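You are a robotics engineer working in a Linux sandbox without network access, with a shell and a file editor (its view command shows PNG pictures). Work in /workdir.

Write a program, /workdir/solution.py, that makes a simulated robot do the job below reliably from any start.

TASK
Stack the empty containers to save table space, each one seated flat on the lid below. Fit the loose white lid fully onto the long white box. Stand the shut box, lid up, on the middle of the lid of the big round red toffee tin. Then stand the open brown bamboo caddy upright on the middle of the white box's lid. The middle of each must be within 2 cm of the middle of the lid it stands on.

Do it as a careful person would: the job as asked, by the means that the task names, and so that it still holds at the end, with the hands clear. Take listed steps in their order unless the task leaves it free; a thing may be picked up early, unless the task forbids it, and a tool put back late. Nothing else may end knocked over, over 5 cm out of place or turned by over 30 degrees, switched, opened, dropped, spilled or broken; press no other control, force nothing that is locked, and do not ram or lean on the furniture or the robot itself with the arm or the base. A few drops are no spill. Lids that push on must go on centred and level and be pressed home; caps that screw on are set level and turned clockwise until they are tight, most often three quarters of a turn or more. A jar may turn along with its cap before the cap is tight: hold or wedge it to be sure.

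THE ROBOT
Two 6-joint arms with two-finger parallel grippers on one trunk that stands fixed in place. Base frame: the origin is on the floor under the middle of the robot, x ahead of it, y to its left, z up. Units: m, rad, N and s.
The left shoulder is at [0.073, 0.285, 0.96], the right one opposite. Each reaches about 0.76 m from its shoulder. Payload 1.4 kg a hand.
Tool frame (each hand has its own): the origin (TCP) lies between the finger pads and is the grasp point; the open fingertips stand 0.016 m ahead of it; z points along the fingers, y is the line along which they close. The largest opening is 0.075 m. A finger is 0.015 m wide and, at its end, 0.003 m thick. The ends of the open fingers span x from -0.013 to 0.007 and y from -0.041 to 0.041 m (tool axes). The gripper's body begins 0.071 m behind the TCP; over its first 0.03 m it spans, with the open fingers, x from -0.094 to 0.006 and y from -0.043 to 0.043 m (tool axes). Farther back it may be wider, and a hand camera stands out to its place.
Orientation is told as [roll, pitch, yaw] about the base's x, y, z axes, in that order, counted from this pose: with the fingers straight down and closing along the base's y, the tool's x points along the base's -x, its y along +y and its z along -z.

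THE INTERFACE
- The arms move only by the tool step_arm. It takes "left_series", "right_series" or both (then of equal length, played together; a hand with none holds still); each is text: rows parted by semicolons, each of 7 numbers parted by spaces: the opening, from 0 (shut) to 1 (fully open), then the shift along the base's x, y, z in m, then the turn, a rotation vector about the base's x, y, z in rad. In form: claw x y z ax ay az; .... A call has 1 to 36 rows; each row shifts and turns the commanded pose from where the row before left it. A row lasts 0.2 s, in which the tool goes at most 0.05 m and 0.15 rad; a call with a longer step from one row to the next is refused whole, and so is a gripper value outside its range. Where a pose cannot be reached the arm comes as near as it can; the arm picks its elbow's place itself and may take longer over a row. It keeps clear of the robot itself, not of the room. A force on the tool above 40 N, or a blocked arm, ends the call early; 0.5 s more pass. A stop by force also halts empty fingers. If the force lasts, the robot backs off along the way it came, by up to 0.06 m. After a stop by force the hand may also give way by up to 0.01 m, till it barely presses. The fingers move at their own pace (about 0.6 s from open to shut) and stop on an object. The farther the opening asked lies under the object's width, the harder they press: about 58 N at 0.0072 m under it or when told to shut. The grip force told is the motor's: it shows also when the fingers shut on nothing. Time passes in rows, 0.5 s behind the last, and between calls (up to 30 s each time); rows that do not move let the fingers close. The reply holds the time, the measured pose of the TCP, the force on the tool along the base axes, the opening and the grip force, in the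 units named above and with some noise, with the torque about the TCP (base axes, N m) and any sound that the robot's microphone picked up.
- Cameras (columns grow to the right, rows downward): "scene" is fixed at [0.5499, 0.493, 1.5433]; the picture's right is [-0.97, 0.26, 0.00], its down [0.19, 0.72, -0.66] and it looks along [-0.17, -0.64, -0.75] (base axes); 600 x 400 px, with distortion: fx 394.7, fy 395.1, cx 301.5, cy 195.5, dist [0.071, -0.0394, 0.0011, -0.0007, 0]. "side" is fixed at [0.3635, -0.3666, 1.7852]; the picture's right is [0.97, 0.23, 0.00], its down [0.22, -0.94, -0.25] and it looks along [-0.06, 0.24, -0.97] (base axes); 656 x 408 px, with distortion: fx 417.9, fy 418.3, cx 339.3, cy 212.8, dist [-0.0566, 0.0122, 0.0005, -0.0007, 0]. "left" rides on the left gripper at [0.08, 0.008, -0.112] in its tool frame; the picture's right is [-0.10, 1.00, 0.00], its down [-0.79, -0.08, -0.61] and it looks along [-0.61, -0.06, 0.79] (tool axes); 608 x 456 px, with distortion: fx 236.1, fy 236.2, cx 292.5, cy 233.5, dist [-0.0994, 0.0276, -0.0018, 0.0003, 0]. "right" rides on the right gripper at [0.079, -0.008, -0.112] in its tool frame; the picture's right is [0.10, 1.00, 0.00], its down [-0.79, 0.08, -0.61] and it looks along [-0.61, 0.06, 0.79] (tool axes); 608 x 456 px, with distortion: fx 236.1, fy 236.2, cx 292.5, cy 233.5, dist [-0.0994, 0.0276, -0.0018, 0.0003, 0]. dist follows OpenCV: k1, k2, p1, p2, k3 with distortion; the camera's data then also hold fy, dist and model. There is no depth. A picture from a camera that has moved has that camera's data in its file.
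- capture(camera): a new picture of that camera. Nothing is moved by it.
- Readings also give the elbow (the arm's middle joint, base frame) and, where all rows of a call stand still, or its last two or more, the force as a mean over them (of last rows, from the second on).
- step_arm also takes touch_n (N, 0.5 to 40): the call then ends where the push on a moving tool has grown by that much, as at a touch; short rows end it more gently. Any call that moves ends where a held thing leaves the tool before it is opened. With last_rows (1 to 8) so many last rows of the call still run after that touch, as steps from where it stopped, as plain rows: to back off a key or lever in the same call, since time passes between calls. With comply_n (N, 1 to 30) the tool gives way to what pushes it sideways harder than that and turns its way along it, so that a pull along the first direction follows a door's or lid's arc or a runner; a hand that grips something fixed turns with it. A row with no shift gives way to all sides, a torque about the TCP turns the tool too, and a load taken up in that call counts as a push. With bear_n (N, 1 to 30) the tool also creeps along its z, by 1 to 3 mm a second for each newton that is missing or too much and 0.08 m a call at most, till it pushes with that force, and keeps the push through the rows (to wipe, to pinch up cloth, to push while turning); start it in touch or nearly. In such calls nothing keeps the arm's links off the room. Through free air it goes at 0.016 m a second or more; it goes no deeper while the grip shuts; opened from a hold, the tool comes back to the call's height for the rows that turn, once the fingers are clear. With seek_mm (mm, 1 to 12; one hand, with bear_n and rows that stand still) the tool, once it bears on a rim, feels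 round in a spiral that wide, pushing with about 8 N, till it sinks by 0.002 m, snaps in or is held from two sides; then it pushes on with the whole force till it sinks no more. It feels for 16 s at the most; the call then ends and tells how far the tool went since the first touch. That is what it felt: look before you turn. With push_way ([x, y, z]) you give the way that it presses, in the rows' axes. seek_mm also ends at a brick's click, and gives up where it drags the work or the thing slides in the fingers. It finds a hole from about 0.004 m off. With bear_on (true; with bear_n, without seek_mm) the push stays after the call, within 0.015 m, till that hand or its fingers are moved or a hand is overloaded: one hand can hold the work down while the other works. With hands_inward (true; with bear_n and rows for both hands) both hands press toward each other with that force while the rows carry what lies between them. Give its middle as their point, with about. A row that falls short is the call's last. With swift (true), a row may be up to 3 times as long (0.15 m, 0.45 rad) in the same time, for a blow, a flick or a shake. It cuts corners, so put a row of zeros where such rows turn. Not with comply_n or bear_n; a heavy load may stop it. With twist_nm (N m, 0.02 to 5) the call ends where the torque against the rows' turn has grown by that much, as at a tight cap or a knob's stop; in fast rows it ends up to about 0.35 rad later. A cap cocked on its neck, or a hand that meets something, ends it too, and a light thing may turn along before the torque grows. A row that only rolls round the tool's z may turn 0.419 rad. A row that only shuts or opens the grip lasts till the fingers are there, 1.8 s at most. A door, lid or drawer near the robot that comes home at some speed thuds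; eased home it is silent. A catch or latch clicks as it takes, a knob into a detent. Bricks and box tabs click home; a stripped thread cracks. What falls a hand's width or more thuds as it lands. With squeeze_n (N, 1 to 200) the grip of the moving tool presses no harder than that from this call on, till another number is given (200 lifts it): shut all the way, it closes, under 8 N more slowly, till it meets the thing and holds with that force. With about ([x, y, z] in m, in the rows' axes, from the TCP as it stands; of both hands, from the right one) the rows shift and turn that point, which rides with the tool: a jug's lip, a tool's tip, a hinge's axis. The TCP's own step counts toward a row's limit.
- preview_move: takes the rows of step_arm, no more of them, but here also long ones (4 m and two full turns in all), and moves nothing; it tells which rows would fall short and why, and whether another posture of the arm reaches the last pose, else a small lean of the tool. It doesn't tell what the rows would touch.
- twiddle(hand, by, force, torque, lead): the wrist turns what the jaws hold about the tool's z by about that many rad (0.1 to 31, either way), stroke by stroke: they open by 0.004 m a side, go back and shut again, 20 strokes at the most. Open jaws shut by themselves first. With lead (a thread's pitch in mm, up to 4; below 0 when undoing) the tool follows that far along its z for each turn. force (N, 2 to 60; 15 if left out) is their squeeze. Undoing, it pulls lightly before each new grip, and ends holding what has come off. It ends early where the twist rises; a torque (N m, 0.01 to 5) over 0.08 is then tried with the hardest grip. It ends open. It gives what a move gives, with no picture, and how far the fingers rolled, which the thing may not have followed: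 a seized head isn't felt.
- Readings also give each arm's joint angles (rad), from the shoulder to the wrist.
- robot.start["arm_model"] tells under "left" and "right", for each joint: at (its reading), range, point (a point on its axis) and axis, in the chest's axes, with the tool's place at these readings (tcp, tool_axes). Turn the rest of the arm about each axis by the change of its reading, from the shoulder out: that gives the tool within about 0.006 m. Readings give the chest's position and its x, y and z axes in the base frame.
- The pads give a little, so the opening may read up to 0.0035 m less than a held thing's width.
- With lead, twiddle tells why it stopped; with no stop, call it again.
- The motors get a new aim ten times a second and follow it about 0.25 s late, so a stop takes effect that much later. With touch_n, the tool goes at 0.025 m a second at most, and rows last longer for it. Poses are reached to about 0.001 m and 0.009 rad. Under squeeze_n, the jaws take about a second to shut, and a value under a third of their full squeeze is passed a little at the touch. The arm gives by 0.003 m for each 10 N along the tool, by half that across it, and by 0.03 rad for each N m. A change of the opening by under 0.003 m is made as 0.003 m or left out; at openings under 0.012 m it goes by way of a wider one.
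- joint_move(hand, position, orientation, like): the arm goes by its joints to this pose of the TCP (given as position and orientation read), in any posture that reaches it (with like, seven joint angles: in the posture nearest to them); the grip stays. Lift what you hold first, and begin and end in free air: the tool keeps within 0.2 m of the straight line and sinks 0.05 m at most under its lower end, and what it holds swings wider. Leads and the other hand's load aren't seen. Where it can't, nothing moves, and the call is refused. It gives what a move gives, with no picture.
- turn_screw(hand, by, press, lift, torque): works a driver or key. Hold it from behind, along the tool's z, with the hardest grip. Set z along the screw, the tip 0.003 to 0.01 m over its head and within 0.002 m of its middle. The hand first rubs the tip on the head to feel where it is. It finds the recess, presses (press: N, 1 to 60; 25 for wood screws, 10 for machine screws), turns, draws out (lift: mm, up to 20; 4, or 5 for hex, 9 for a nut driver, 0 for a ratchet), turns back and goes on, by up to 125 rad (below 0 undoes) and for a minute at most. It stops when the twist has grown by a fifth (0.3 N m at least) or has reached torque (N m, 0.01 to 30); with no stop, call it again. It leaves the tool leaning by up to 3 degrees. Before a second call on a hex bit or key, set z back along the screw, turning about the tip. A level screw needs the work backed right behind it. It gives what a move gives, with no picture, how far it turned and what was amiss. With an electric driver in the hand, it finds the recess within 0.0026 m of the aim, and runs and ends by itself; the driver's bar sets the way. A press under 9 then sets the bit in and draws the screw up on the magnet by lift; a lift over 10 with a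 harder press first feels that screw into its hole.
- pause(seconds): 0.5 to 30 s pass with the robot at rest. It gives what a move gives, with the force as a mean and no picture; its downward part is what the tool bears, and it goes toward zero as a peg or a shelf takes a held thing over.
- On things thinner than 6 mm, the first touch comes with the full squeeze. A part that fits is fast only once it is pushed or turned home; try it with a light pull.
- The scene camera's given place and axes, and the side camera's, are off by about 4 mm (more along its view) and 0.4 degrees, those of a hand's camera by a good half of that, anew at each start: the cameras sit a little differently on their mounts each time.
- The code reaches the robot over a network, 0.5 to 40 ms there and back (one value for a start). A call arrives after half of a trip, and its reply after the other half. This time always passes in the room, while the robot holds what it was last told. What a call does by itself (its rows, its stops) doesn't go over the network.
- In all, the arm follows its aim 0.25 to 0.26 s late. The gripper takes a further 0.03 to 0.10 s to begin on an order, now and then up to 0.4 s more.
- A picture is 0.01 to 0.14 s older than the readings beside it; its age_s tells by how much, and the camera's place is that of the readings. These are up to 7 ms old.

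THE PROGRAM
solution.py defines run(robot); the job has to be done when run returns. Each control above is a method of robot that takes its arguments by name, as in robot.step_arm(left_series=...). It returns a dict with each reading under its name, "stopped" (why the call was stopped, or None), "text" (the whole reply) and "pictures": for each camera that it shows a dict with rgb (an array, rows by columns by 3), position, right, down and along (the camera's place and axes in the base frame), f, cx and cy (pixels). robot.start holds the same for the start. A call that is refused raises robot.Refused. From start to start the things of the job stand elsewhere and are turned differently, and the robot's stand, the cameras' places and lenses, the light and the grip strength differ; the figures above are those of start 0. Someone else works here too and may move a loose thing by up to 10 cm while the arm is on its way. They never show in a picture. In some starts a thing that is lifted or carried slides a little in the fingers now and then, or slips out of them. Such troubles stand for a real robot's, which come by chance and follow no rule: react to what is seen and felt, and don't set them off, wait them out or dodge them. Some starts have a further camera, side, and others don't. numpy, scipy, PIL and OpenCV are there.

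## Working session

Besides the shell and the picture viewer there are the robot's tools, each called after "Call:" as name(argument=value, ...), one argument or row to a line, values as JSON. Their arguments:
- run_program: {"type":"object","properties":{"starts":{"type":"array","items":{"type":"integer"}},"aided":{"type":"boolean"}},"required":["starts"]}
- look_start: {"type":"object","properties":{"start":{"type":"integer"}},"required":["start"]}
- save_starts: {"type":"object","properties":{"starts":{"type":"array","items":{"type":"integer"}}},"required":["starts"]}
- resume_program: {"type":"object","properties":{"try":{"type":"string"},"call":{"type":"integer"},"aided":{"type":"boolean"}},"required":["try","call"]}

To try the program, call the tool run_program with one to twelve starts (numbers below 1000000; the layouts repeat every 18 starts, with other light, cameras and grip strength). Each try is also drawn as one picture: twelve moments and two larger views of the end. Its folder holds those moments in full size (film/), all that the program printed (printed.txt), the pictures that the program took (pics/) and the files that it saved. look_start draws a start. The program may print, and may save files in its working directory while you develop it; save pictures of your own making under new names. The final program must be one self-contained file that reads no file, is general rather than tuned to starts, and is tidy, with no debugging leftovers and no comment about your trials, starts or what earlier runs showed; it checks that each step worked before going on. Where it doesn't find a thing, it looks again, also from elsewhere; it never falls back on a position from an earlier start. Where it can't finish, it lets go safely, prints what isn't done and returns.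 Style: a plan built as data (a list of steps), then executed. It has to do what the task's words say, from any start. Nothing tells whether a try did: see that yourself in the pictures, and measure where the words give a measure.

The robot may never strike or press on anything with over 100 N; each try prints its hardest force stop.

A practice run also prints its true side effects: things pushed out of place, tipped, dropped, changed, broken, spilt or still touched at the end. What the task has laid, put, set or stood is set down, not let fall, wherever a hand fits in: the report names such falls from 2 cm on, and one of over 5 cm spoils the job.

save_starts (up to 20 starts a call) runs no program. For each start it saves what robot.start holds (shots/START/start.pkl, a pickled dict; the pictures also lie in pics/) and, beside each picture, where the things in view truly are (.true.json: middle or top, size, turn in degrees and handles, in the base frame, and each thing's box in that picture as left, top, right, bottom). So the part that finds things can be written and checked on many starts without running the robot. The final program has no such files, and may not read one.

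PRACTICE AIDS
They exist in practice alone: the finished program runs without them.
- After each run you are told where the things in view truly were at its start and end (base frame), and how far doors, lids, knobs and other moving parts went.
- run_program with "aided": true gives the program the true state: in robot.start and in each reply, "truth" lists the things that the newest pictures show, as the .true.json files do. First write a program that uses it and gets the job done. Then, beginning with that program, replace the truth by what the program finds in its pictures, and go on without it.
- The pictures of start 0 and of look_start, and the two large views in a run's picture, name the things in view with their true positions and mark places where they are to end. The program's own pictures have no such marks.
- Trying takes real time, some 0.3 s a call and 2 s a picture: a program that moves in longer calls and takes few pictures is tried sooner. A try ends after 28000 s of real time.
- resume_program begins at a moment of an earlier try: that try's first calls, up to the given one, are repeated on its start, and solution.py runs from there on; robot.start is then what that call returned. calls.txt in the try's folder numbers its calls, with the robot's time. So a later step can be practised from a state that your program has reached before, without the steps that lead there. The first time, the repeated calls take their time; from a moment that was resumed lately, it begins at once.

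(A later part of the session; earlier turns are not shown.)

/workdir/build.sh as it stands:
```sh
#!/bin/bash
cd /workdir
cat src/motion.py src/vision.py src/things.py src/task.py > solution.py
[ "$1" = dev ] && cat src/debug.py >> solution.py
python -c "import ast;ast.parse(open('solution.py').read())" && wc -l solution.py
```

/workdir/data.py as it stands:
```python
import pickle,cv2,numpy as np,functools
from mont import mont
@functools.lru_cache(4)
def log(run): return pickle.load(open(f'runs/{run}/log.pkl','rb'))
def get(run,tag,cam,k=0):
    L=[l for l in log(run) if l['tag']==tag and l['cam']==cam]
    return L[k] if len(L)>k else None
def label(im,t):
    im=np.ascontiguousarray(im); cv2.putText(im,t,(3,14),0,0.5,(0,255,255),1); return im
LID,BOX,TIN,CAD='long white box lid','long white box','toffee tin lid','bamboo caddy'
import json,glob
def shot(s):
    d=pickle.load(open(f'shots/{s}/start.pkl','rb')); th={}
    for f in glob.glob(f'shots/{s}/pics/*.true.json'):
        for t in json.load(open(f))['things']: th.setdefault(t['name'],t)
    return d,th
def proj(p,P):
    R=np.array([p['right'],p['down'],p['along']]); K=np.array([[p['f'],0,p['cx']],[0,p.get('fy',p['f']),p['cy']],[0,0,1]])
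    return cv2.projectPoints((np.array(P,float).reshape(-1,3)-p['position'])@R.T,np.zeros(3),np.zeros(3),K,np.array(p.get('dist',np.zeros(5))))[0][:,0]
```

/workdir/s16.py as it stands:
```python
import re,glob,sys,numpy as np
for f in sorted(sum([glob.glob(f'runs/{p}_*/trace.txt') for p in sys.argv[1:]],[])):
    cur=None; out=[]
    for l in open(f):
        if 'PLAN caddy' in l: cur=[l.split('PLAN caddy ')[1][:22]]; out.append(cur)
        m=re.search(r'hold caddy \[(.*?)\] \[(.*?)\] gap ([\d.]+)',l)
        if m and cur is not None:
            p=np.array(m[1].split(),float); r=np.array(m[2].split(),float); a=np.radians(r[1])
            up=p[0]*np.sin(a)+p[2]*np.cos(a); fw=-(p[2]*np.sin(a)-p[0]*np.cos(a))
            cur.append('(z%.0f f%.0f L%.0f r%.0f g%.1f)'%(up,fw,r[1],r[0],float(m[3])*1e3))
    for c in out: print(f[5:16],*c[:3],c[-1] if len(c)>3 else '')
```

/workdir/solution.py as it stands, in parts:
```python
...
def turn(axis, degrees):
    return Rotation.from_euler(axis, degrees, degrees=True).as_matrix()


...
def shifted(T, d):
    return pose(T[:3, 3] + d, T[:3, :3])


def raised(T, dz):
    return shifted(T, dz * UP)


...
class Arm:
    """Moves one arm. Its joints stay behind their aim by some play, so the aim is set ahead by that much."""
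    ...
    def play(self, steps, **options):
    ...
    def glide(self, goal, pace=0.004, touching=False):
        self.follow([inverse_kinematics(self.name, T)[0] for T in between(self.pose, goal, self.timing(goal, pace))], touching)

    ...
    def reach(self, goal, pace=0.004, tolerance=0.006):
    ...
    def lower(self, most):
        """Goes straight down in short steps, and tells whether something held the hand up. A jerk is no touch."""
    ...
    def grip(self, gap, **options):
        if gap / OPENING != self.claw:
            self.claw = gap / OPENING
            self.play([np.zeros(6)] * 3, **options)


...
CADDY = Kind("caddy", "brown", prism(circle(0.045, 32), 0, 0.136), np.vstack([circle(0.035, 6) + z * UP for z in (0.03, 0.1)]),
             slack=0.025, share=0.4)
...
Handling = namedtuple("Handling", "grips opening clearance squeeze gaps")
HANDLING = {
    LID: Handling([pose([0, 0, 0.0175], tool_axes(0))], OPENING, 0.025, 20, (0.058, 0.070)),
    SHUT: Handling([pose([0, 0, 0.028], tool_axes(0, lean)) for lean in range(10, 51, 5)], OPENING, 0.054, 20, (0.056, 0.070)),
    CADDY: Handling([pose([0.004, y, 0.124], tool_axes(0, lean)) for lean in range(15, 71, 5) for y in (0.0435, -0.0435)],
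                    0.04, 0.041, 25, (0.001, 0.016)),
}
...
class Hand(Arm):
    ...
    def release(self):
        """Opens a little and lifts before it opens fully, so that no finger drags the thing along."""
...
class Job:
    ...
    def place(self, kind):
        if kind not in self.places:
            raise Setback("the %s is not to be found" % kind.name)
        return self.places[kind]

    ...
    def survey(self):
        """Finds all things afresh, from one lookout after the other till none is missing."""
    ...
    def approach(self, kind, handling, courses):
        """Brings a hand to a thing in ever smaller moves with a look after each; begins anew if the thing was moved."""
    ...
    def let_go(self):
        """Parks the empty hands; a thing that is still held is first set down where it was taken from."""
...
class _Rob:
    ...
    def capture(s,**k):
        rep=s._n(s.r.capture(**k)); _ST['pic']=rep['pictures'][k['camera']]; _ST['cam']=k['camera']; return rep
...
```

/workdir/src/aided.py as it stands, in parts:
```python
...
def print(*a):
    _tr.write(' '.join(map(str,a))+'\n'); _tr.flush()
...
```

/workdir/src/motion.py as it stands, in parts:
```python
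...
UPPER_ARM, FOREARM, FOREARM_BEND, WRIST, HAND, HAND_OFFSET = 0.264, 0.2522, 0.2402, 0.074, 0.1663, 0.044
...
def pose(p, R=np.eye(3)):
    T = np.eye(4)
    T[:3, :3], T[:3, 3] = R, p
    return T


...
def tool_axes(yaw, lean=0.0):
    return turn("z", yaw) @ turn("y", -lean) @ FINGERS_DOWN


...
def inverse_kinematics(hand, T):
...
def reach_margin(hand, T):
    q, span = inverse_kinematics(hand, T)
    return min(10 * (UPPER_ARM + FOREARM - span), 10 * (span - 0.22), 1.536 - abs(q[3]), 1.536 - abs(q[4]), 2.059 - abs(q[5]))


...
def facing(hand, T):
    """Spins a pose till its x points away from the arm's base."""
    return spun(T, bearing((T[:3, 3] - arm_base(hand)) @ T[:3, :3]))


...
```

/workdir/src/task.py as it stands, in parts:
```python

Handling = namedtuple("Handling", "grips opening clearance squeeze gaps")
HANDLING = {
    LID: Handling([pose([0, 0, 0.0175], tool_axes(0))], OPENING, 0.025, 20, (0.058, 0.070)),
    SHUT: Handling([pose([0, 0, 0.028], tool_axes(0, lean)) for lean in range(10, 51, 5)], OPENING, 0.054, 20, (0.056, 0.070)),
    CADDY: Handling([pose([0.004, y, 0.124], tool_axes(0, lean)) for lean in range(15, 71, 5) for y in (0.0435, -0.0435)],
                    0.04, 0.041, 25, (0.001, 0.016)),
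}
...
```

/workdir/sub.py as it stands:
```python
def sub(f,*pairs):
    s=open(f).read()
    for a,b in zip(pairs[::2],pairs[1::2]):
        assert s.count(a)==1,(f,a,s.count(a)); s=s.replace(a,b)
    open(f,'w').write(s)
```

```bash
cd /workdir && python s16.py 017 018 022 | grep "start5\|start2 "; cat > s19.py <<'EOF'
from lib import *
for tin in ((0.5,0),(0.5,-0.05),(0.55,0.05),(0.55,0),(0.55,-0.05),(0.6,0.05),(0.6,0),(0.6,-0.05),(0.65,0)):
    s='%s R%.3f '%(tin,np.hypot(tin[0]-0.06,tin[1]-0.3))
    for lean in range(25,61,5):
        out=[]
        for h in (0.035,0.015):
            T=facing('left',pose([*tin,0.883+h]))
            m=max((reach_margin('left',G),inverse_kinematics('left',G)) for y in (0.0435,-0.0435) for G in [T@pose([0.004,y,0.124],tool_axes(0,lean))])
            out.append('%.2f'%m[0]+('s' if abs(m[0]-10*(UPPER_ARM+FOREARM-m[1][1]))<1e-6 else 'f'))
        s+=' %d:%s'%(lean,'/'.join(out))
    print(s)
EOF
python s19.py; cat lib.py | head -20
```

```text
017_start5/ left lean 60 y0.043 [5 (z130 f5 L57 r-0 g7.6) 
017_start5/ left lean 60 y0.043 [6 
017_start5/ left lean 60 y0.043 [6 
022_start5/ left lean 55 y-0.043 [ (z134 f-1 L45 r-0 g5.9) 
022_start5/ left lean 55 y0.043 [5 (z124 f7 L56 r-1 g9.5) (z122 f6 L50 r0 g8.7) (z123 f6 L50 r-0 g8.7)
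from data import *
from data import label as caption, LID as NL, BOX as NB, TIN as NT, CAD as NC
from scipy.ndimage import map_coordinates, correlate1d
import time,itertools
from itertools import islice
for _f in ('motion','vision','things'): exec(open(f'src/{_f}.py').read())
np.set_printoptions(precision=1,suppress=True,linewidth=200)
def draw(im,view,marks,T,col=(0,255,0),z=1,o=(0,0)):
    if len(marks)==1 and marks[0][0].points[:,2].max()>.29: return im
    for e,c in marks:
        ch=e.outline(apply(np.linalg.inv(T),view.eye)); q=view.project(apply(T,e.points[ch])); s=view.sees(q)
        for p,k in zip(q,s): cv2.circle(im,tuple(np.int32(((p-o+0.5)*z-0.5)*16)),16,col if k else (255,0,255),-1,cv2.LINE_AA,4)
    return im
def tpose(th,kind):
    if kind is TIN: return pose(np.r_[th[NT]['centre'][:2],.75],np.eye(3))
    t=th[{LID:NL,BOX:NB,SHUT:NB,CADDY:NC}[kind]]
    return pose(np.array(t['centre'])-{LID:.009,BOX:.026,SHUT:.026,CADDY:.068}[kind]*UP,turn('z',t['yaw']))
@functools.lru_cache(50)
def mount(run,cam):
    best=NoneTraceback (most recent call last):
  File "/workdir/s19.py", line 8, in <module>
    m=max((reach_margin('left',G),inverse_kinematics('left',G)) for y in (0.0435,-0.0435) for G in [T@pose([0.004,y,0.124],tool_axes(0,lean))])
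ValueError: The truth value of an array with more than one element is ambiguous. Use a.any() or a.all()
```

```bash
cd /workdir && sed -i 's/m=max((reach_margin/m=best((reach_margin/' s19.py && python s19.py
```

```text
(0.5, 0) R0.533  25:-0.41s/-0.29s 30:-0.20s/-0.09s 35:0.00s/0.12s 40:0.21s/0.33s 45:0.42s/0.54s 50:0.64s/0.75s 55:0.85s/0.96s 60:1.06s/1.17s
(0.5, -0.05) R0.562  25:-0.65s/-0.54s 30:-0.45s/-0.34s 35:-0.24s/-0.13s 40:-0.03s/0.08s 45:0.18s/0.29s 50:0.40s/0.51s 55:0.61s/0.72s 60:0.81s/0.92s
(0.55, 0.05) R0.550  25:-0.55s/-0.44s 30:-0.35s/-0.24s 35:-0.14s/-0.03s 40:0.07s/0.18s 45:0.28s/0.40s 50:0.49s/0.61s 55:0.71s/0.82s 60:0.91s/1.02s
(0.55, 0) R0.575  25:-0.75s/-0.65s 30:-0.55s/-0.44s 35:-0.34s/-0.23s 40:-0.13s/-0.02s 45:0.08s/0.19s 50:0.29s/0.40s 55:0.50s/0.61s 60:0.71s/0.82s
(0.55, -0.05) R0.602  25:-0.99s/-0.89s 30:-0.78s/-0.68s 35:-0.57s/-0.47s 40:-0.36s/-0.26s 45:-0.15s/-0.04s 50:0.06s/0.17s 55:0.27s/0.37s 60:0.48s/0.58s
(0.6, 0.05) R0.595  25:-0.93s/-0.83s 30:-0.72s/-0.62s 35:-0.51s/-0.41s 40:-0.30s/-0.20s 45:-0.09s/0.02s 50:0.12s/0.23s 55:0.33s/0.44s 60:0.54s/0.64s
(0.6, 0) R0.618  25:-1.12s/-1.02s 30:-0.92s/-0.81s 35:-0.71s/-0.60s 40:-0.49s/-0.39s 45:-0.28s/-0.18s 50:-0.07s/0.03s 55:0.14s/0.24s 60:0.34s/0.44s
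(0.6, -0.05) R0.644  25:-1.34s/-1.25s 30:-1.14s/-1.04s 35:-0.93s/-0.83s 40:-0.71s/-0.62s 45:-0.50s/-0.40s 50:-0.29s/-0.19s 55:-0.08s/0.01s 60:0.12s/0.21s
(0.65, 0) R0.662  25:-1.51s/-1.41s 30:-1.30s/-1.20s 35:-1.09s/-0.99s 40:-0.87s/-0.78s 45:-0.66s/-0.57s 50:-0.45s/-0.36s 55:-0.24s/-0.15s 60:-0.04s/0.05s
```

```bash
cd /workdir && cat > exp_rise.py <<'EOF'

def _run(robot):
    hand=Arm(robot,'left'); hand.claw=0.04/0.075
    def state(tag):
        r=robot.capture(camera='side'); t=_ST['truth'].get('bamboo caddy')
        print('%s t%.1f z %.3f gap %.4f tilt %s rel'%(tag,_ST['clock'],hand.pose[2,3],hand.gap,t['tilt']),np.round((np.array(t['centre'])-hand.pose[:3,3])@hand.pose[:3,:3]*1e3,1))
    try:
        if LEAN: hand.reach(hand.pose@pose([0,0,0],turn('y',LEAN)),0.004,0.002)
        if DZ: hand.reach(raised(hand.pose,DZ),0.003,0.0015)
        hand.grip(0,squeeze_n=SQ)
        state('start')
        for i in range(4):
            hand.glide(raised(hand.pose,0.035),0.01); state('up')
        for i in range(2):
            hand.glide(shifted(hand.pose,[0,0.06*(1-2*i),0]),0.005); state('side')
    except Setback as e: print(e); state('lost')
EOF
./build.sh dev >/dev/null && cat exp_rise.py >> solution.py; echo "LEAN,DZ,SQ=-18,0,200" >> solution.py; python - <<'EOF'
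from lib import *
print(tool_axes(0,50)@turn('y',-18)-tool_axes(0,32))
EOF
```

```text
[[ 0.5  0.   0.4]
 [ 0.   0.   0. ]
 [-0.4  0.   0.5]]
```

```bash
cd /workdir && ./build.sh dev >/dev/null && cat exp_rise.py >> solution.py; echo "LEAN,DZ,SQ=20,0,200" >> solution.py
```

```text
(no output)
```

Call:
resume_program(
  try="028_start52",
  call=124,
  aided=true,
)

```text
start 52: the program ran to its end; ended at 173 s after 17 calls; force stops 0; side effects: caddy is still touched; picture: runs/031_start52/film.png
truly, at the start (base frame, m): long white box middle [0.49, -0.283, 0.776], turned -90.0 degrees; toffee tin lid middle [0.55, 0.05, 0.82], turned -90.0 degrees; bamboo caddy middle [0.488, 0.331, 0.818], turned 13.0 degrees; long white box lid middle [0.37, -0.13, 0.759], turned -90.0 degrees; toffee tin middle [0.55, 0.05, 0.788], turned -90.0 degrees
truly, at the end (base frame, m): long white box middle [0.551, 0.054, 0.855], turned -144.0 degrees; toffee tin lid middle [0.55, 0.05, 0.82], turned -90.0 degrees; bamboo caddy middle [0.49, 0.333, 0.955], turned 2.0 degrees; long white box lid middle [0.551, 0.054, 0.874], turned -144.0 degrees; tiny string bell middle [0.713, 0.254, 0.761], turned to 0.1 degrees (shut 0.0, open 360.0); toffee tin middle [0.55, 0.05, 0.788], turned -90.0 degrees; brass turtle middle [0.683, 0.461, 0.757], turned -50.0 degrees; tiny chain bell middle [0.725, 0.117, 0.756], turned to 0.0 degrees (shut 0.0, open 360.0); postal scale tare button middle [0.594, -0.385, 0.769], slid to -0.0 (shut 0.0, open 0.002); small string bell middle [0.841, 0.315, 0.764], turned to -3.0 degrees (shut 0.0, open 360.0); large poly bag middle [0.663, 0.594, 0.752]
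truly, parts that move: postal scale tare button slides from 0 (shut) to 2 (open) mm: -0 at the start, -0 to -0 on the way, -0 at the end; tiny chain bell turns from 0 (shut) to 360 (open) degrees: 0 at the start, 0 to 0 on the way, 0 at the end; small chain bell turns from 0 (shut) to 360 (open) degrees: -0.2 at the start, -0.2 to -0.2 on the way, -0.2 at the end; medium chain bell clapper turns from -25 (shut) to 25 (open) degrees: 0 at the start, 0 to 0 on the way, 0 at the end; medium chain bell turns from 0 (shut) to 360 (open) degrees: -1.3 at the start, -1.3 to -1.3 on the way, -1.3 at the end; tiny string bell turns from 0 (shut) to 360 (open) degrees: 0.1 at the start, 0.1 to 0.1 on the way, 0.1 at the end; mini cow bell clip jaw turns from 0 (shut) to 32 (open) degrees: -0 at the start, -0 to -0 on the way, -0 at the end; mini cow bell clip turns from -55 (shut) to 55 (open) degrees: -0.6 at the start, -0.6 to -0.6 on the way, -0.6 at the end
start t161.1 z 0.878 gap 0.0057 tilt 3 rel [25.9 47.3 50.7]
up t162.4 z 0.909 gap 0.0057 tilt 2 rel [25.9 47.6 50. ]
up t163.8 z 0.943 gap 0.0057 tilt 2 rel [26.2 47.3 50.2]
up t165.1 z 0.979 gap 0.0057 tilt 2 rel [25.3 46.7 50.3]
up t166.4 z 1.013 gap 0.0057 tilt 2 rel [26.1 47.8 51.5]
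side t169.6 z 1.014 gap 0.0057 tilt 2 rel [26.3 44.6 52.3]
side t172.7 z 1.016 gap 0.0057 tilt 2 rel [26.5 48.2 52.6]
```

```bash
cd /workdir && ./build.sh dev >/dev/null && cat exp_rise.py >> solution.py; echo "LEAN,DZ,SQ=0,0,200" >> solution.py
```

```text
(no output)
```

Call:
resume_program(
  try="028_start52",
  call=124,
  aided=true,
)

```text
start 52: the program ran to its end; ended at 167 s after 14 calls; force stops 0; side effects: caddy is still touched; picture: runs/032_start52/film.png
truly, at the start (base frame, m): long white box middle [0.49, -0.283, 0.776], turned -90.0 degrees; toffee tin lid middle [0.55, 0.05, 0.82], turned -90.0 degrees; bamboo caddy middle [0.488, 0.331, 0.818], turned 13.0 degrees; long white box lid middle [0.37, -0.13, 0.759], turned -90.0 degrees; toffee tin middle [0.55, 0.05, 0.788], turned -90.0 degrees
truly, at the end (base frame, m): long white box middle [0.551, 0.054, 0.855], turned -144.0 degrees; toffee tin lid middle [0.55, 0.05, 0.82], turned -90.0 degrees; bamboo caddy middle [0.491, 0.33, 0.917], turned -9.0 degrees; long white box lid middle [0.551, 0.054, 0.874], turned -144.0 degrees; tiny string bell middle [0.713, 0.254, 0.761], turned to 0.1 degrees (shut 0.0, open 360.0); toffee tin middle [0.55, 0.05, 0.788], turned -90.0 degrees; brass turtle middle [0.683, 0.461, 0.757], turned -50.0 degrees; tiny chain bell middle [0.725, 0.117, 0.756], turned to 0.0 degrees (shut 0.0, open 360.0); postal scale tare button middle [0.594, -0.385, 0.769], slid to -0.0 (shut 0.0, open 0.002); large poly bag middle [0.663, 0.594, 0.752]; small string bell middle [0.841, 0.315, 0.764], turned to -3.0 degrees (shut 0.0, open 360.0)
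truly, parts that move: tiny string bell turns from 0 (shut) to 360 (open) degrees: 0.1 at the start, 0.1 to 0.1 on the way, 0.1 at the end; tiny chain bell turns from 0 (shut) to 360 (open) degrees: 0 at the start, 0 to 0 on the way, 0 at the end; small string bell turns from 0 (shut) to 360 (open) degrees: -3 at the start, -3 to -3 on the way, -3 at the end; small chain bell turns from 0 (shut) to 360 (open) degrees: -0.2 at the start, -0.2 to -0.2 on the way, -0.2 at the end; mini cow bell clip jaw turns from 0 (shut) to 32 (open) degrees: -0 at the start, -0 to -0 on the way, -0 at the end; postal scale tare button slides from 0 (shut) to 2 (open) mm: -0 at the start, -0 to -0 on the way, -0 at the end; mini cow bell clip turns from -55 (shut) to 55 (open) degrees: -0.6 at the start, -0.6 to -0.6 on the way, -0.6 at the end
start t155.3 z 0.876 gap 0.0084 tilt 0 rel [46.9 40.4 31.9]
up t156.7 z 0.905 gap 0.0027 tilt 2 rel [59.2 42.8 60.3]
up t158.0 z 0.936 gap 0.0027 tilt 2 rel [59.2 42.1 61. ]
up t159.3 z 0.969 gap 0.0027 tilt 3 rel [59.5 42.7 60.4]
up t160.7 z 1.003 gap 0.0027 tilt 3 rel [59.7 42.8 60.1]
side t163.8 z 1.002 gap 0.0027 tilt 3 rel [59.4 40.9 61.3]
side t166.9 z 1.004 gap 0.0027 tilt 4 rel [59.5 44.6 60.7]
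```

```bash
cd /workdir && cat > exp_cad.py <<'EOF'

def _run(robot):
    job=Job(robot); job.survey()
    out=open('grid.txt','w')
    def state(hand):
        robot.capture(camera='side' if 'side' in job.fixed else 'scene'); t=_ST['truth']['bamboo caddy']
        return (round(hand.gap*1e3,1),t['tilt'],round((hand.pose[2,3]-t['centre'][2])*1e3+68,1))
    grid=list(product((50,60),(0.122,0.128,0.134),(12,25,200)))
    np.random.default_rng(int(robot.start['left_joint angles'][1]*1000)%1000).shuffle(grid)
    for lean,z,sq in grid:
        L=np.radians(lean); d=0.136-z+0.0152*np.cos(L)+0.0061*np.sin(L)
        fw=-(0.0304*np.sin(L)+0.0009*np.cos(L)-d*np.tan(L))/2
        H=HANDLING[CADDY]=Handling([pose([fw,y,z],tool_axes(0,lean)) for y in (0.0435,-0.0435)],0.04,0.165-z,sq,(0.001,0.02))
        job.tried.clear(); res=[]
        try:
            P=job.place(CADDY)
            hand,_=job.approach(CADDY,H,[[raised(facing(n,pose(P[:3,3])),0.03)] for n in ('left',)])
            T0=hand.pose; hand.load=CADDY; hand.taken_from=job.places[CADDY]; hand.hold=inv(hand.pose)@hand.taken_from; hand.cruise=0.77
            hand.grip(0,squeeze_n=sq); res.append(state(hand))
            hand.glide(raised(T0,0.028)); res.append(state(hand)); T=hand.pose
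            for k in range(2):
                hand.glide(shifted(T,[0,0.05,0.0]),0.008); hand.glide(T,0.008); hand.play([np.zeros(6)]*8)
            res.append(state(hand))
            hand.lower(0.045); hand.release()
        except Setback as e:
            res.append(str(e)[:40]); job.let_go(); job.survey()
        print(lean,z,sq,*res,file=out); out.flush()
        if CADDY not in job.places: break
EOF
./build.sh dev >/dev/null && cat exp_cad.py >> solution.py
```

```text
(no output)
```

Call:
run_program(
  starts=[52,48,54],
  aided=true,
)

```text
start 52: the program ran to its end; ended at 704 s after 599 calls; force stops 0; side effects: none; picture: runs/033_start52/film.png
truly, at the start (base frame, m): long white box middle [0.49, -0.283, 0.776], turned -90.0 degrees; toffee tin lid middle [0.55, 0.05, 0.82], turned -90.0 degrees; bamboo caddy middle [0.488, 0.331, 0.818], turned 13.0 degrees; long white box lid middle [0.37, -0.13, 0.759], turned -90.0 degrees; toffee tin middle [0.55, 0.05, 0.788], turned -90.0 degrees
truly, at the end (base frame, m): long white box middle [0.49, -0.283, 0.776], turned -90.0 degrees; toffee tin lid middle [0.55, 0.05, 0.82], turned -90.0 degrees; bamboo caddy middle [0.553, 0.423, 0.818], turned 37.0 degrees; long white box lid middle [0.37, -0.13, 0.759], turned -90.0 degrees; brass turtle middle [0.683, 0.461, 0.757], turned -50.0 degrees; large poly bag middle [0.663, 0.594, 0.752]; tiny string bell clapper middle [0.7, 0.261, 0.755], turned to 0.1 degrees (shut -26.0, open 26.0); tiny string bell middle [0.713, 0.254, 0.761], turned to 0.1 degrees (shut 0.0, open 360.0); iron frog figurine middle [0.798, 0.59, 0.767], turned -120.0 degrees; ball can lid middle [0.829, 0.685, 0.957], turned -55.0 degrees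; tennis ball middle [0.83, 0.683, 0.918], turned -90.0 degrees; brass fish middle [0.669, 0.762, 0.757], turned -70.0 degrees; poly bag with a brass fish middle [0.671, 0.764, 0.755]; small string bell middle [0.841, 0.315, 0.764], turned to -3.0 degrees (shut 0.0, open 360.0); tennis ball can middle [0.829, 0.685, 0.854], turned -55.0 degrees; postal scale tare button middle [0.594, -0.385, 0.769], slid to -0.0 (shut 0.0, open 0.002)
truly, parts that move: postal scale tare button slides from 0 (shut) to 2 (open) mm: -0 at the start, -0 to -0 on the way, -0 at the end; tiny string bell turns from 0 (shut) to 360 (open) degrees: 0.1 at the start, 0.1 to 0.1 on the way, 0.1 at the end; tiny chain bell turns from 0 (shut) to 360 (open) degrees: 0 at the start, 0 to 0 on the way, 0 at the end; small string bell turns from 0 (shut) to 360 (open) degrees: -3 at the start, -3 to -3 on the way, -3 at the end; small chain bell turns from 0 (shut) to 360 (open) degrees: -0.2 at the start, -0.2 to -0.2 on the way, -0.2 at the end; mini cow bell clip jaw turns from 0 (shut) to 32 (open) degrees: -0 at the start, -0 to -0 on the way, -0 at the end; mini cow bell clip turns from -55 (shut) to 55 (open) degrees: -0.6 at the start, -0.6 to -0.6 on the way, -0.6 at the end; tiny string bell clapper turns from -26 (shut) to 26 (open) degrees: 0.1 at the start, 0.1 to 0.1 on the way, 0.1 at the end

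start 48: the program ran to its end; ended at 790 s after 636 calls; force stops 0; side effects: none; picture: runs/033_start48/film.png
truly, at the start (base frame, m): long white box middle [0.415, -0.264, 0.776], turned -90.0 degrees; toffee tin lid middle [0.5, 0.0, 0.82], turned -90.0 degrees; bamboo caddy middle [0.442, 0.254, 0.818], turned -159.0 degrees; long white box lid middle [0.32, -0.18, 0.759], turned -90.0 degrees; toffee tin middle [0.5, 0.0, 0.788], turned -90.0 degrees; postal scale tare button middle [0.544, -0.435, 0.769], slid to -0.0 (shut 0.0, open 0.002); pen middle [0.565, -0.525, 0.755], turned -30.0 degrees
truly, at the end (base frame, m): long white box middle [0.415, -0.264, 0.776], turned -90.0 degrees; toffee tin lid middle [0.5, 0.0, 0.82], turned -90.0 degrees; bamboo caddy middle [0.577, 0.308, 0.818], turned -129.0 degrees; long white box lid middle [0.32, -0.18, 0.759], turned -90.0 degrees; brass turtle middle [0.633, 0.411, 0.757], turned -50.0 degrees; tiny string bell middle [0.663, 0.204, 0.761], turned to 0.1 degrees (shut 0.0, open 360.0); large poly bag middle [0.613, 0.544, 0.752]; small string bell middle [0.79, 0.265, 0.764], turned to -3.0 degrees (shut 0.0, open 360.0); iron frog figurine middle [0.748, 0.54, 0.767], turned -120.0 degrees; tiny chain bell middle [0.675, 0.067, 0.756], turned to 0.0 degrees (shut 0.0, open 360.0); toffee tin middle [0.5, 0.0, 0.788], turned -90.0 degrees; ball can lid middle [0.779, 0.635, 0.957], turned -55.0 degrees; tennis ball middle [0.78, 0.633, 0.918], turned -90.0 degrees; postal scale tare button middle [0.544, -0.435, 0.769], slid to -0.0 (shut 0.0, open 0.002); tennis ball can middle [0.779, 0.635, 0.854], turned -55.0 degrees; ribbed bell middle [0.805, 0.097, 0.766],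 turned -42.0 degrees
truly, parts that move: postal scale tare button slides from 0 (shut) to 2 (open) mm: -0 at the start, -0 to -0 on the way, -0 at the end; tiny string bell turns from 0 (shut) to 360 (open) degrees: 0.1 at the start, 0.1 to 0.1 on the way, 0.1 at the end; tiny chain bell turns from 0 (shut) to 360 (open) degrees: 0 at the start, 0 to 0 on the way, 0 at the end; small string bell turns from 0 (shut) to 360 (open) degrees: -3 at the start, -3 to -3 on the way, -3 at the end; mini cow bell clip jaw turns from 0 (shut) to 32 (open) degrees: -0 at the start, -0 to -0 on the way, -0 at the end; mini cow bell clip turns from -55 (shut) to 55 (open) degrees: -0.6 at the start, -0.6 to -0.6 on the way, -0.6 at the end; tiny string bell clapper turns from -26 (shut) to 26 (open) degrees: 0.1 at the start, 0.1 to 0.1 on the way, 0.1 at the end; small chain bell turns from 0 (shut) to 360 (open) degrees: -0.2 at the start, -0.2 to -0.2 on the way, -0.2 at the end

start 54: the program ran to its end; ended at 869 s after 723 calls; force stops 0; side effects: none; picture: runs/033_start54/film.png
truly, at the start (base frame, m): long white box middle [0.456, -0.383, 0.776], turned -90.0 degrees; toffee tin lid middle [0.5, -0.05, 0.82], turned -90.0 degrees; bamboo caddy middle [0.456, 0.225, 0.818], turned 141.0 degrees; long white box lid middle [0.32, -0.23, 0.759], turned -90.0 degrees; toffee tin middle [0.5, -0.05, 0.788], turned -90.0 degrees; postal scale tare button middle [0.544, -0.485, 0.769], slid to -0.0 (shut 0.0, open 0.002)
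truly, at the end (base frame, m): long white box middle [0.456, -0.383, 0.776], turned -90.0 degrees; toffee tin lid middle [0.5, -0.05, 0.82], turned -90.0 degrees; bamboo caddy middle [0.529, 0.191, 0.818], turned 50.0 degrees; long white box lid middle [0.32, -0.23, 0.759], turned -90.0 degrees; tiny string bell middle [0.663, 0.155, 0.761], turned to 0.1 degrees (shut 0.0, open 360.0); brass turtle middle [0.633, 0.361, 0.757], turned -50.0 degrees; small string bell clapper middle [0.777, 0.222, 0.756], turned to -5.7 degrees (shut -28.0, open 28.0); toffee tin middle [0.5, -0.05, 0.788], turned -90.0 degrees; large poly bag middle [0.612, 0.494, 0.752]; tiny chain bell middle [0.675, 0.017, 0.756], turned to 0.0 degrees (shut 0.0, open 360.0); small string bell middle [0.79, 0.215, 0.764], turned to -3.0 degrees (shut 0.0, open 360.0); iron frog figurine middle [0.748, 0.49, 0.767], turned -120.0 degrees; ribbed bell middle [0.805, 0.047, 0.766], turned -42.0 degrees; postal scale tare button middle [0.544, -0.485, 0.769], slid to -0.0 (shut 0.0, open 0.002); ring top bell middle [0.833, 0.058, 0.774], turned -63.0 degrees; totem pole bell middle [0.867, 0.099, 0.802], turned -69.0 degrees
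truly, parts that move: postal scale tare button slides from 0 (shut) to 2 (open) mm: -0 at the start, -0 to -0 on the way, -0 at the end; tiny string bell turns from 0 (shut) to 360 (open) degrees: 0.1 at the start, 0.1 to 0.1 on the way, 0.1 at the end; tiny chain bell turns from 0 (shut) to 360 (open) degrees: 0 at the start, 0 to 0 on the way, 0 at the end; small string bell turns from 0 (shut) to 360 (open) degrees: -3 at the start, -3 to -3 on the way, -3 at the end; small chain bell clapper turns from -26 (shut) to 26 (open) degrees: 0 at the start, 0 to 0 on the way, 0 at the end; small chain bell turns from 0 (shut) to 360 (open) degrees: -0.2 at the start, -0.2 to -0.2 on the way, -0.2 at the end; mini cow bell clip jaw turns from 0 (shut) to 32 (open) degrees: -0 at the start, -0 to -0 on the way, -0 at the end; mini cow bell clip turns from -55 (shut) to 55 (open) degrees: -0.6 at the start, -0.6 to -0.6 on the way, -0.6 at the end
```

```bash
cd /workdir && for s in 52 48 54; do echo $s; cat -n runs/033_start$s/grid.txt | sort -k2,2n -k3,3n -k4,4n | tr -s ' \t' ' '; done
```

```text
52
 18 50 0.122 12 (8.4, 0, np.float64(127.0)) (5.4, 1, np.float64(144.1)) (3.6, 0, np.float64(154.9))
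 8 50 0.122 25 (8.1, 0, np.float64(129.2)) (8.1, 1, np.float64(129.4)) (7.5, 2, np.float64(129.7))
 10 50 0.122 200 (8.7, 3, np.float64(120.0)) (6.0, 11, np.float64(120.4)) (6.0, 11, np.float64(120.6))
 13 50 0.128 12 (7.2, 0, np.float64(130.5)) (7.2, 1, np.float64(131.5)) (7.2, 1, np.float64(130.8))
 12 50 0.128 25 (7.2, 0, np.float64(129.1)) (7.2, 1, np.float64(130.2)) (7.2, 0, np.float64(129.6))
 14 50 0.128 200 (6.9, 1, np.float64(129.4)) (6.9, 1, np.float64(131.5)) (6.3, 4, np.float64(132.5))
 9 50 0.134 12 (6.0, 1, np.float64(136.7)) (6.0, 2, np.float64(137.5)) (6.0, 2, np.float64(137.0))
 16 50 0.134 25 (6.0, 0, np.float64(135.2)) (6.0, 1, np.float64(136.2)) (6.0, 1, np.float64(136.7))
 2 50 0.134 200 (6.3, 0, np.float64(135.9)) (6.0, 1, np.float64(137.1)) (6.0, 1, np.float64(137.1))
 6 60 0.122 12 the caddy is out of reach
 17 60 0.122 25 (13.2, 0, np.float64(126.2)) (6.3, 18, np.float64(126.5)) (6.3, 18, np.float64(126.7))
 7 60 0.122 200 the caddy is out of reach
 5 60 0.128 12 the caddy is out of reach
 11 60 0.128 25 (9.6, 2, np.float64(131.0)) (6.3, 11, np.float64(132.1)) (6.3, 11, np.float64(132.0))
 4 60 0.128 200 the caddy is out of reach
 1 60 0.134 12 (6.9, 1, np.float64(135.7)) (6.0, 4, np.float64(141.3)) (5.7, 4, np.float64(140.1))
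 15 60 0.134 25 (6.6, 1, np.float64(136.3)) (6.3, 1, np.float64(137.2)) (6.3, 1, np.float64(137.2))
 3 60 0.134 200 (6.6, 3, np.float64(130.5)) (6.3, 3, np.float64(130.1)) (6.3, 3, np.float64(129.3))
48
 15 50 0.122 12 (9.8, 2, np.float64(120.3)) (7.0, 9, np.float64(120.3)) (7.0, 9, np.float64(119.7))
 9 50 0.122 25 (7.6, 3, np.float64(121.9)) (7.6, 3, np.float64(121.7)) (7.6, 3, np.float64(121.7))
 8 50 0.122 200 (8.4, 3, np.float64(122.0)) (5.9, 10, np.float64(121.8)) (5.9, 10, np.float64(121.5))
 2 50 0.128 12 (8.1, 2, np.float64(122.0)) (6.7, 7, np.float64(122.1)) (6.7, 7, np.float64(122.2))
 10 50 0.128 25 (7.3, 2, np.float64(123.6)) (7.3, 2, np.float64(124.9)) (7.3, 1, np.float64(125.1))
 17 50 0.128 200 (7.6, 1, np.float64(125.8)) (7.6, 1, np.float64(127.2)) (7.3, 1, np.float64(128.1))
 4 50 0.134 12 (6.2, 1, np.float64(130.7)) (6.2, 0, np.float64(131.2)) (6.2, 0, np.float64(131.0))
 5 50 0.134 25 (6.2, 3, np.float64(129.1)) (6.2, 4, np.float64(130.0)) (6.2, 4, np.float64(129.8))
 6 50 0.134 200 (5.6, 3, np.float64(133.0)) (5.6, 3, np.float64(132.4)) (5.6, 4, np.float64(132.4))
 1 60 0.122 12 the caddy is out of reach
 14 60 0.122 25 (12.3, 1, np.float64(123.1)) (6.4, 14, np.float64(122.5)) (6.4, 14, np.float64(122.6))
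 16 60 0.122 200 (9.5, 7, np.float64(122.5)) (5.9, 17, np.float64(123.3)) (5.9, 17, np.float64(123.0))
 7 60 0.128 12 (10.4, 1, np.float64(128.0)) (7.0, 12, np.float64(129.9)) (6.7, 12, np.float64(129.7))
 3 60 0.128 25 the caddy is out of reach
 18 60 0.128 200 (9.2, 1, np.float64(126.9)) (5.9, 14, np.float64(128.8)) (5.9, 14, np.float64(129.8))
 13 60 0.134 12 (8.7, 1, np.float64(131.9)) (6.7, 5, np.float64(131.1)) (6.7, 5, np.float64(131.2))
 12 60 0.134 25 (6.7, 3, np.float64(132.5)) (6.7, 3, np.float64(132.8)) (6.7, 3, np.float64(131.8))
 11 60 0.134 200 (6.2, 3, np.float64(132.1)) (6.2, 3, np.float64(133.1)) (6.2, 3, np.float64(132.1))
54
 16 50 0.122 12 (9.2, 0, np.float64(115.9)) (9.0, 0, np.float64(116.8)) (9.0, 0, np.float64(116.5))
 3 50 0.122 25 (6.9, 2, np.float64(120.2)) (6.9, 2, np.float64(120.0)) (6.9, 2, np.float64(120.3))
 4 50 0.122 200 (7.6, 1, np.float64(117.8)) (7.6, 1, np.float64(118.0)) (7.6, 1, np.float64(118.0))
 17 50 0.128 12 (6.9, 1, np.float64(122.4)) (6.9, 1, np.float64(123.2)) (6.9, 1, np.float64(122.5))
 10 50 0.128 25 (6.5, 3, np.float64(121.8)) (6.5, 2, np.float64(122.0)) (6.5, 2, np.float64(122.0))
 15 50 0.128 200 (6.7, 1, np.float64(125.7)) (6.7, 1, np.float64(126.7)) (6.7, 1, np.float64(125.6))
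 8 50 0.134 12 (6.1, 1, np.float64(126.9)) (6.3, 2, np.float64(128.3)) (6.3, 3, np.float64(128.3))
 18 50 0.134 25 (6.3, 1, np.float64(126.6)) (6.3, 1, np.float64(128.0)) (6.3, 1, np.float64(127.3))
 7 50 0.134 200 (5.5, 3, np.float64(126.3)) (5.5, 2, np.float64(126.8)) (5.5, 2, np.float64(127.3))
 9 60 0.122 12 (13.7, 1, np.float64(117.4)) (7.6, 6, np.float64(122.8)) (7.6, 7, np.float64(121.4))
 13 60 0.122 25 (13.2, 1, np.float64(116.7)) (8.4, 6, np.float64(120.2)) (8.4, 6, np.float64(119.9))
 1 60 0.122 200 (8.4, 11, np.float64(118.7)) (6.1, 18, np.float64(116.2)) (6.1, 18, np.float64(116.1))
 6 60 0.128 12 (9.0, 0, np.float64(123.1)) (9.0, 0, np.float64(123.3)) (8.8, 1, np.float64(122.2))
 11 60 0.128 25 (9.7, 1, np.float64(121.5)) (6.3, 12, np.float64(123.2)) (6.3, 12, np.float64(122.7))
 5 60 0.128 200 (8.2, 1, np.float64(122.8)) (8.2, 1, np.float64(123.6)) (8.2, 0, np.float64(122.6))
 14 60 0.134 12 (7.3, 0, np.float64(128.7)) (7.3, 1, np.float64(129.9)) (7.3, 0, np.float64(129.6))
 12 60 0.134 25 (6.9, 0, np.float64(130.1)) (6.7, 0, np.float64(131.2)) (6.7, 1, np.float64(130.9))
 2 60 0.134 200 (6.3, 3, np.float64(131.8)) (5.7, 6, np.float64(132.1)) (5.7, 6, np.float64(131.5))
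```

```bash
cd /workdir && python - <<'EOF'
from sub import sub
sub('src/task.py','''    CADDY: Handling([pose([0.004, y, 0.124], tool_axes(0, lean)) for lean in range(15, 71, 5) for y in (0.0435, -0.0435)],
                    0.04, 0.041, 25, (0.001, 0.016)),''','''    CADDY: Handling([rim_pinch(lean, side) for lean in range(30, 71, 5) for side in (1, -1)], 0.04, 0.037, 35, (0.001, 0.016)),''',
'''

Handling = namedtuple(''','''

def rim_pinch(lean, side):
    """A pinch of the caddy's wall. Slanted fingers go in less deep, or the wall's curve would wedge them off."""
    return pose([0, 0.0435 * side, 0.114 + lean / 3000], tool_axes(0, lean))


Handling = namedtuple(''')
sub('exp_cad.py','grid=list(product((50,60),(0.122,0.128,0.134),(12,25,200)))','grid=list(product((45,50,55,55),(0,),(22,35,200)))',
'''        L=np.radians(lean); d=0.136-z+0.0152*np.cos(L)+0.0061*np.sin(L)
        fw=-(0.0304*np.sin(L)+0.0009*np.cos(L)-d*np.tan(L))/2
        H=HANDLING[CADDY]=Handling([pose([fw,y,z],tool_axes(0,lean)) for y in (0.0435,-0.0435)],0.04,0.165-z,sq,(0.001,0.02))
''','''        H=HANDLING[CADDY]=Handling([rim_pinch(lean,s) for s in (1,-1)],0.04,0.037,sq,(0.001,0.02))
''','raised(T0,0.028)','raised(T0,0.04)','hand.lower(0.045)','hand.glide(raised(T0,0.02)); hand.lower(0.045)',
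'round((hand.pose[2,3]-t[\'centre\'][2])*1e3+68,1)','round(float(hand.pose[2,3]-t[\'centre\'][2])*1e3+68,1)',
'hand.glide(shifted(T,[0,0.05,0.0]),0.008); hand.glide(T,0.008); hand.play([np.zeros(6)]*8)','hand.glide(shifted(T,[0,0.06,0.0]),0.008); hand.glide(T,0.008); hand.glide(shifted(T,[-0.04,0,0.0]),0.008); hand.glide(T,0.008)',
'hand.glide(raised(T0,0.02))','hand.glide(shifted(T0,[-0.008,0,0.02]))')
EOF
./build.sh dev >/dev/null && cat exp_cad.py >> solution.py
```

```text
(no output)
```

Call:
run_program(
  starts=[52,34,5,51],
  aided=true,
)

```text
start 52: the program ran to its end; ended at 586 s after 460 calls; force stops 0; side effects: none; picture: runs/034_start52/film.png
truly, at the start (base frame, m): long white box middle [0.49, -0.283, 0.776], turned -90.0 degrees; toffee tin lid middle [0.55, 0.05, 0.82], turned -90.0 degrees; bamboo caddy middle [0.488, 0.331, 0.818], turned 13.0 degrees; long white box lid middle [0.37, -0.13, 0.759], turned -90.0 degrees; toffee tin middle [0.55, 0.05, 0.788], turned -90.0 degrees
truly, at the end (base frame, m): long white box middle [0.49, -0.283, 0.776], turned -90.0 degrees; toffee tin lid middle [0.55, 0.05, 0.82], turned -90.0 degrees; bamboo caddy middle [0.511, 0.412, 0.818], turned 85.0 degrees; long white box lid middle [0.37, -0.13, 0.759], turned -90.0 degrees; brass turtle middle [0.683, 0.461, 0.757], turned -50.0 degrees; tiny string bell clapper middle [0.7, 0.261, 0.755], turned to 0.1 degrees (shut -26.0, open 26.0); tiny string bell middle [0.713, 0.254, 0.761], turned to 0.1 degrees (shut 0.0, open 360.0); large poly bag middle [0.663, 0.594, 0.752]; toffee tin middle [0.55, 0.05, 0.788], turned -90.0 degrees; tiny chain bell middle [0.725, 0.117, 0.756], turned to 0.0 degrees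 (shut 0.0, open 360.0); small string bell middle [0.841, 0.315, 0.764], turned to -3.0 degrees (shut 0.0, open 360.0); postal scale tare button middle [0.594, -0.385, 0.769], slid to -0.0 (shut 0.0, open 0.002); iron frog figurine middle [0.798, 0.59, 0.767], turned -120.0 degrees
truly, parts that move: postal scale tare button slides from 0 (shut) to 2 (open) mm: -0 at the start, -0 to -0 on the way, -0 at the end; tiny string bell turns from 0 (shut) to 360 (open) degrees: 0.1 at the start, 0.1 to 0.1 on the way, 0.1 at the end; tiny chain bell turns from 0 (shut) to 360 (open) degrees: 0 at the start, 0 to 0 on the way, 0 at the end; small string bell turns from 0 (shut) to 360 (open) degrees: -3 at the start, -3 to -3 on the way, -3 at the end; tiny string bell clapper turns from -26 (shut) to 26 (open) degrees: 0.1 at the start, 0.1 to 0.1 on the way, 0.1 at the end; mini cow bell clip jaw turns from 0 (shut) to 32 (open) degrees: -0 at the start, -0 to -0 on the way, -0 at the end; mini cow bell clip turns from -55 (shut) to 55 (open) degrees: -0.6 at the start, -0.6 to -0.6 on the way, -0.6 at the end; small chain bell clapper turns from -26 (shut) to 26 (open) degrees: 0 at the start, 0 to 0 on the way, 0 at the end

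start 34: the program ran to its end; ended at 613 s after 504 calls; force stops 0; side effects: none; picture: runs/034_start34/film.png
truly, at the start (base frame, m): long white box middle [0.49, -0.283, 0.776], turned -90.0 degrees; toffee tin lid middle [0.55, 0.05, 0.82], turned -90.0 degrees; bamboo caddy middle [0.488, 0.331, 0.818], turned 13.0 degrees; long white box lid middle [0.37, -0.13, 0.759], turned -90.0 degrees; toffee tin middle [0.55, 0.05, 0.788], turned -90.0 degrees; postal scale tare button middle [0.594, -0.385, 0.769], slid to -0.0 (shut 0.0, open 0.002); pen middle [0.615, -0.475, 0.755], turned -30.0 degrees
truly, at the end (base frame, m): long white box middle [0.49, -0.283, 0.776], turned -90.0 degrees; toffee tin lid middle [0.55, 0.05, 0.82], turned -90.0 degrees; bamboo caddy middle [0.489, 0.357, 0.818], turned 31.0 degrees; long white box lid middle [0.37, -0.13, 0.759], turned -90.0 degrees; tiny string bell clapper middle [0.7, 0.261, 0.755], turned to 0.1 degrees (shut -26.0, open 26.0); tiny string bell middle [0.713, 0.254, 0.761], turned to 0.1 degrees (shut 0.0, open 360.0); toffee tin middle [0.55, 0.05, 0.788], turned -90.0 degrees; brass turtle middle [0.683, 0.461, 0.757], turned -50.0 degrees; tiny chain bell middle [0.725, 0.117, 0.756], turned to 0.0 degrees (shut 0.0, open 360.0); large poly bag middle [0.663, 0.594, 0.752]; postal scale tare button middle [0.594, -0.385, 0.769], slid to -0.0 (shut 0.0, open 0.002); small string bell middle [0.841, 0.315, 0.764], turned to -3.0 degrees (shut 0.0, open 360.0)
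truly, parts that move: postal scale tare button slides from 0 (shut) to 2 (open) mm: -0 at the start, -0 to -0 on the way, -0 at the end; tiny string bell turns from 0 (shut) to 360 (open) degrees: 0.1 at the start, 0.1 to 0.1 on the way, 0.1 at the end; tiny chain bell turns from 0 (shut) to 360 (open) degrees: 0 at the start, 0 to 0 on the way, 0 at the end; small string bell turns from 0 (shut) to 360 (open) degrees: -3 at the start, -3 to -3 on the way, -3 at the end; small chain bell turns from 0 (shut) to 360 (open) degrees: -0.2 at the start, -0.2 to -0.2 on the way, -0.2 at the end; mini cow bell clip jaw turns from 0 (shut) to 32 (open) degrees: -0 at the start, -0 to -0 on the way, -0 at the end; tiny string bell clapper turns from -26 (shut) to 26 (open) degrees: 0.1 at the start, 0.1 to 0.1 on the way, 0.1 at the end; mini cow bell clip turns from -55 (shut) to 55 (open) degrees: -0.6 at the start, -0.6 to -0.6 on the way, -0.6 at the end

start 5: the program ran to its end; ended at 620 s after 508 calls; force stops 0; side effects: none; picture: runs/034_start5/film.png
truly, at the start (base frame, m): long white box middle [0.494, -0.354, 0.776], turned -90.0 degrees; toffee tin lid middle [0.55, 0.0, 0.82], turned -90.0 degrees; bamboo caddy middle [0.531, 0.211, 0.818], turned -15.0 degrees; long white box lid middle [0.37, -0.18, 0.759], turned -90.0 degrees; toffee tin middle [0.55, 0.0, 0.788], turned -90.0 degrees
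truly, at the end (base frame, m): long white box middle [0.494, -0.354, 0.776], turned -90.0 degrees; toffee tin lid middle [0.55, 0.0, 0.82], turned -90.0 degrees; bamboo caddy middle [0.498, 0.225, 0.818], turned -3.0 degrees; long white box lid middle [0.37, -0.18, 0.759], turned -90.0 degrees; toffee tin middle [0.55, 0.0, 0.788], turned -90.0 degrees; tiny string bell middle [0.713, 0.204, 0.761], turned to 0.1 degrees (shut 0.0, open 360.0); tiny chain bell middle [0.725, 0.067, 0.756], turned to 0.0 degrees (shut 0.0, open 360.0); brass turtle middle [0.683, 0.411, 0.757], turned -50.0 degrees; postal scale tare button middle [0.594, -0.435, 0.769], slid to -0.0 (shut 0.0, open 0.002); small chain bell middle [0.776, -0.031, 0.756], turned to -0.2 degrees (shut 0.0, open 360.0); small string bell middle [0.84, 0.265, 0.764], turned to -3.0 degrees (shut 0.0, open 360.0)
truly, parts that move: postal scale tare button slides from 0 (shut) to 2 (open) mm: -0 at the start, -0 to -0 on the way, -0 at the end; tiny string bell turns from 0 (shut) to 360 (open) degrees: 0.1 at the start, 0.1 to 0.1 on the way, 0.1 at the end; tiny chain bell turns from 0 (shut) to 360 (open) degrees: 0 at the start, 0 to 0 on the way, 0 at the end; small chain bell turns from 0 (shut) to 360 (open) degrees: -0.2 at the start, -0.2 to -0.2 on the way, -0.2 at the end; small string bell turns from 0 (shut) to 360 (open) degrees: -3 at the start, -3 to -3 on the way, -3 at the end; mini cow bell clip jaw turns from 0 (shut) to 32 (open) degrees: -0 at the start, -0 to -0 on the way, -0 at the end; mini cow bell clip turns from -55 (shut) to 55 (open) degrees: -0.6 at the start, -0.6 to -0.6 on the way, -0.6 at the end; mini cow bell clip jaw turns from 0 (shut) to 32 (open) degrees: -0 at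 the start, -0 to -0 on the way, -0 at the end

start 51: the program ran to its end; ended at 567 s after 453 calls; force stops 0; side effects: none; picture: runs/034_start51/film.png
truly, at the start (base frame, m): long white box middle [0.519, -0.214, 0.776], turned -90.0 degrees; toffee tin lid middle [0.55, 0.0, 0.82], turned -90.0 degrees; bamboo caddy middle [0.424, 0.198, 0.818], turned 122.0 degrees; long white box lid middle [0.37, -0.18, 0.759], turned -90.0 degrees; toffee tin middle [0.55, 0.0, 0.788], turned -90.0 degrees; postal scale tare button middle [0.594, -0.435, 0.769], slid to -0.0 (shut 0.0, open 0.002); postal scale middle [0.68, -0.38, 0.759], turned -90.0 degrees
truly, at the end (base frame, m): long white box middle [0.519, -0.214, 0.776], turned -90.0 degrees; toffee tin lid middle [0.55, 0.0, 0.82], turned -90.0 degrees; bamboo caddy middle [0.463, 0.321, 0.818], turned -98.0 degrees; long white box lid middle [0.37, -0.18, 0.759], turned -90.0 degrees; brass turtle middle [0.683, 0.411, 0.757], turned -50.0 degrees; large poly bag middle [0.663, 0.544, 0.752]; tiny string bell middle [0.713, 0.204, 0.761], turned to 0.1 degrees (shut 0.0, open 360.0); toffee tin middle [0.55, 0.0, 0.788], turned -90.0 degrees; iron frog figurine middle [0.798, 0.54, 0.767], turned -120.0 degrees; postal scale tare button middle [0.594, -0.435, 0.769], slid to -0.0 (shut 0.0, open 0.002)
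truly, parts that move: postal scale tare button slides from 0 (shut) to 2 (open) mm: -0 at the start, -0 to -0 on the way, -0 at the end; tiny string bell turns from 0 (shut) to 360 (open) degrees: 0.1 at the start, 0.1 to 0.1 on the way, 0.1 at the end; tiny chain bell turns from 0 (shut) to 360 (open) degrees: 0 at the start, 0 to 0 on the way, 0 at the end; small chain bell clapper turns from -26 (shut) to 26 (open) degrees: 0 at the start, 0 to 0 on the way, 0 at the end; small chain bell turns from 0 (shut) to 360 (open) degrees: -0.2 at the start, -0.2 to -0.2 on the way, -0.2 at the end; small string bell turns from 0 (shut) to 360 (open) degrees: -3 at the start, -3 to -3 on the way, -3 at the end; mini cow bell clip jaw turns from 0 (shut) to 32 (open) degrees: -0 at the start, -0 to -0 on the way, -0 at the end; mini cow bell clip turns from -55 (shut) to 55 (open) degrees: -0.6 at the start, -0.6 to -0.6 on the way, -0.6 at the end
```

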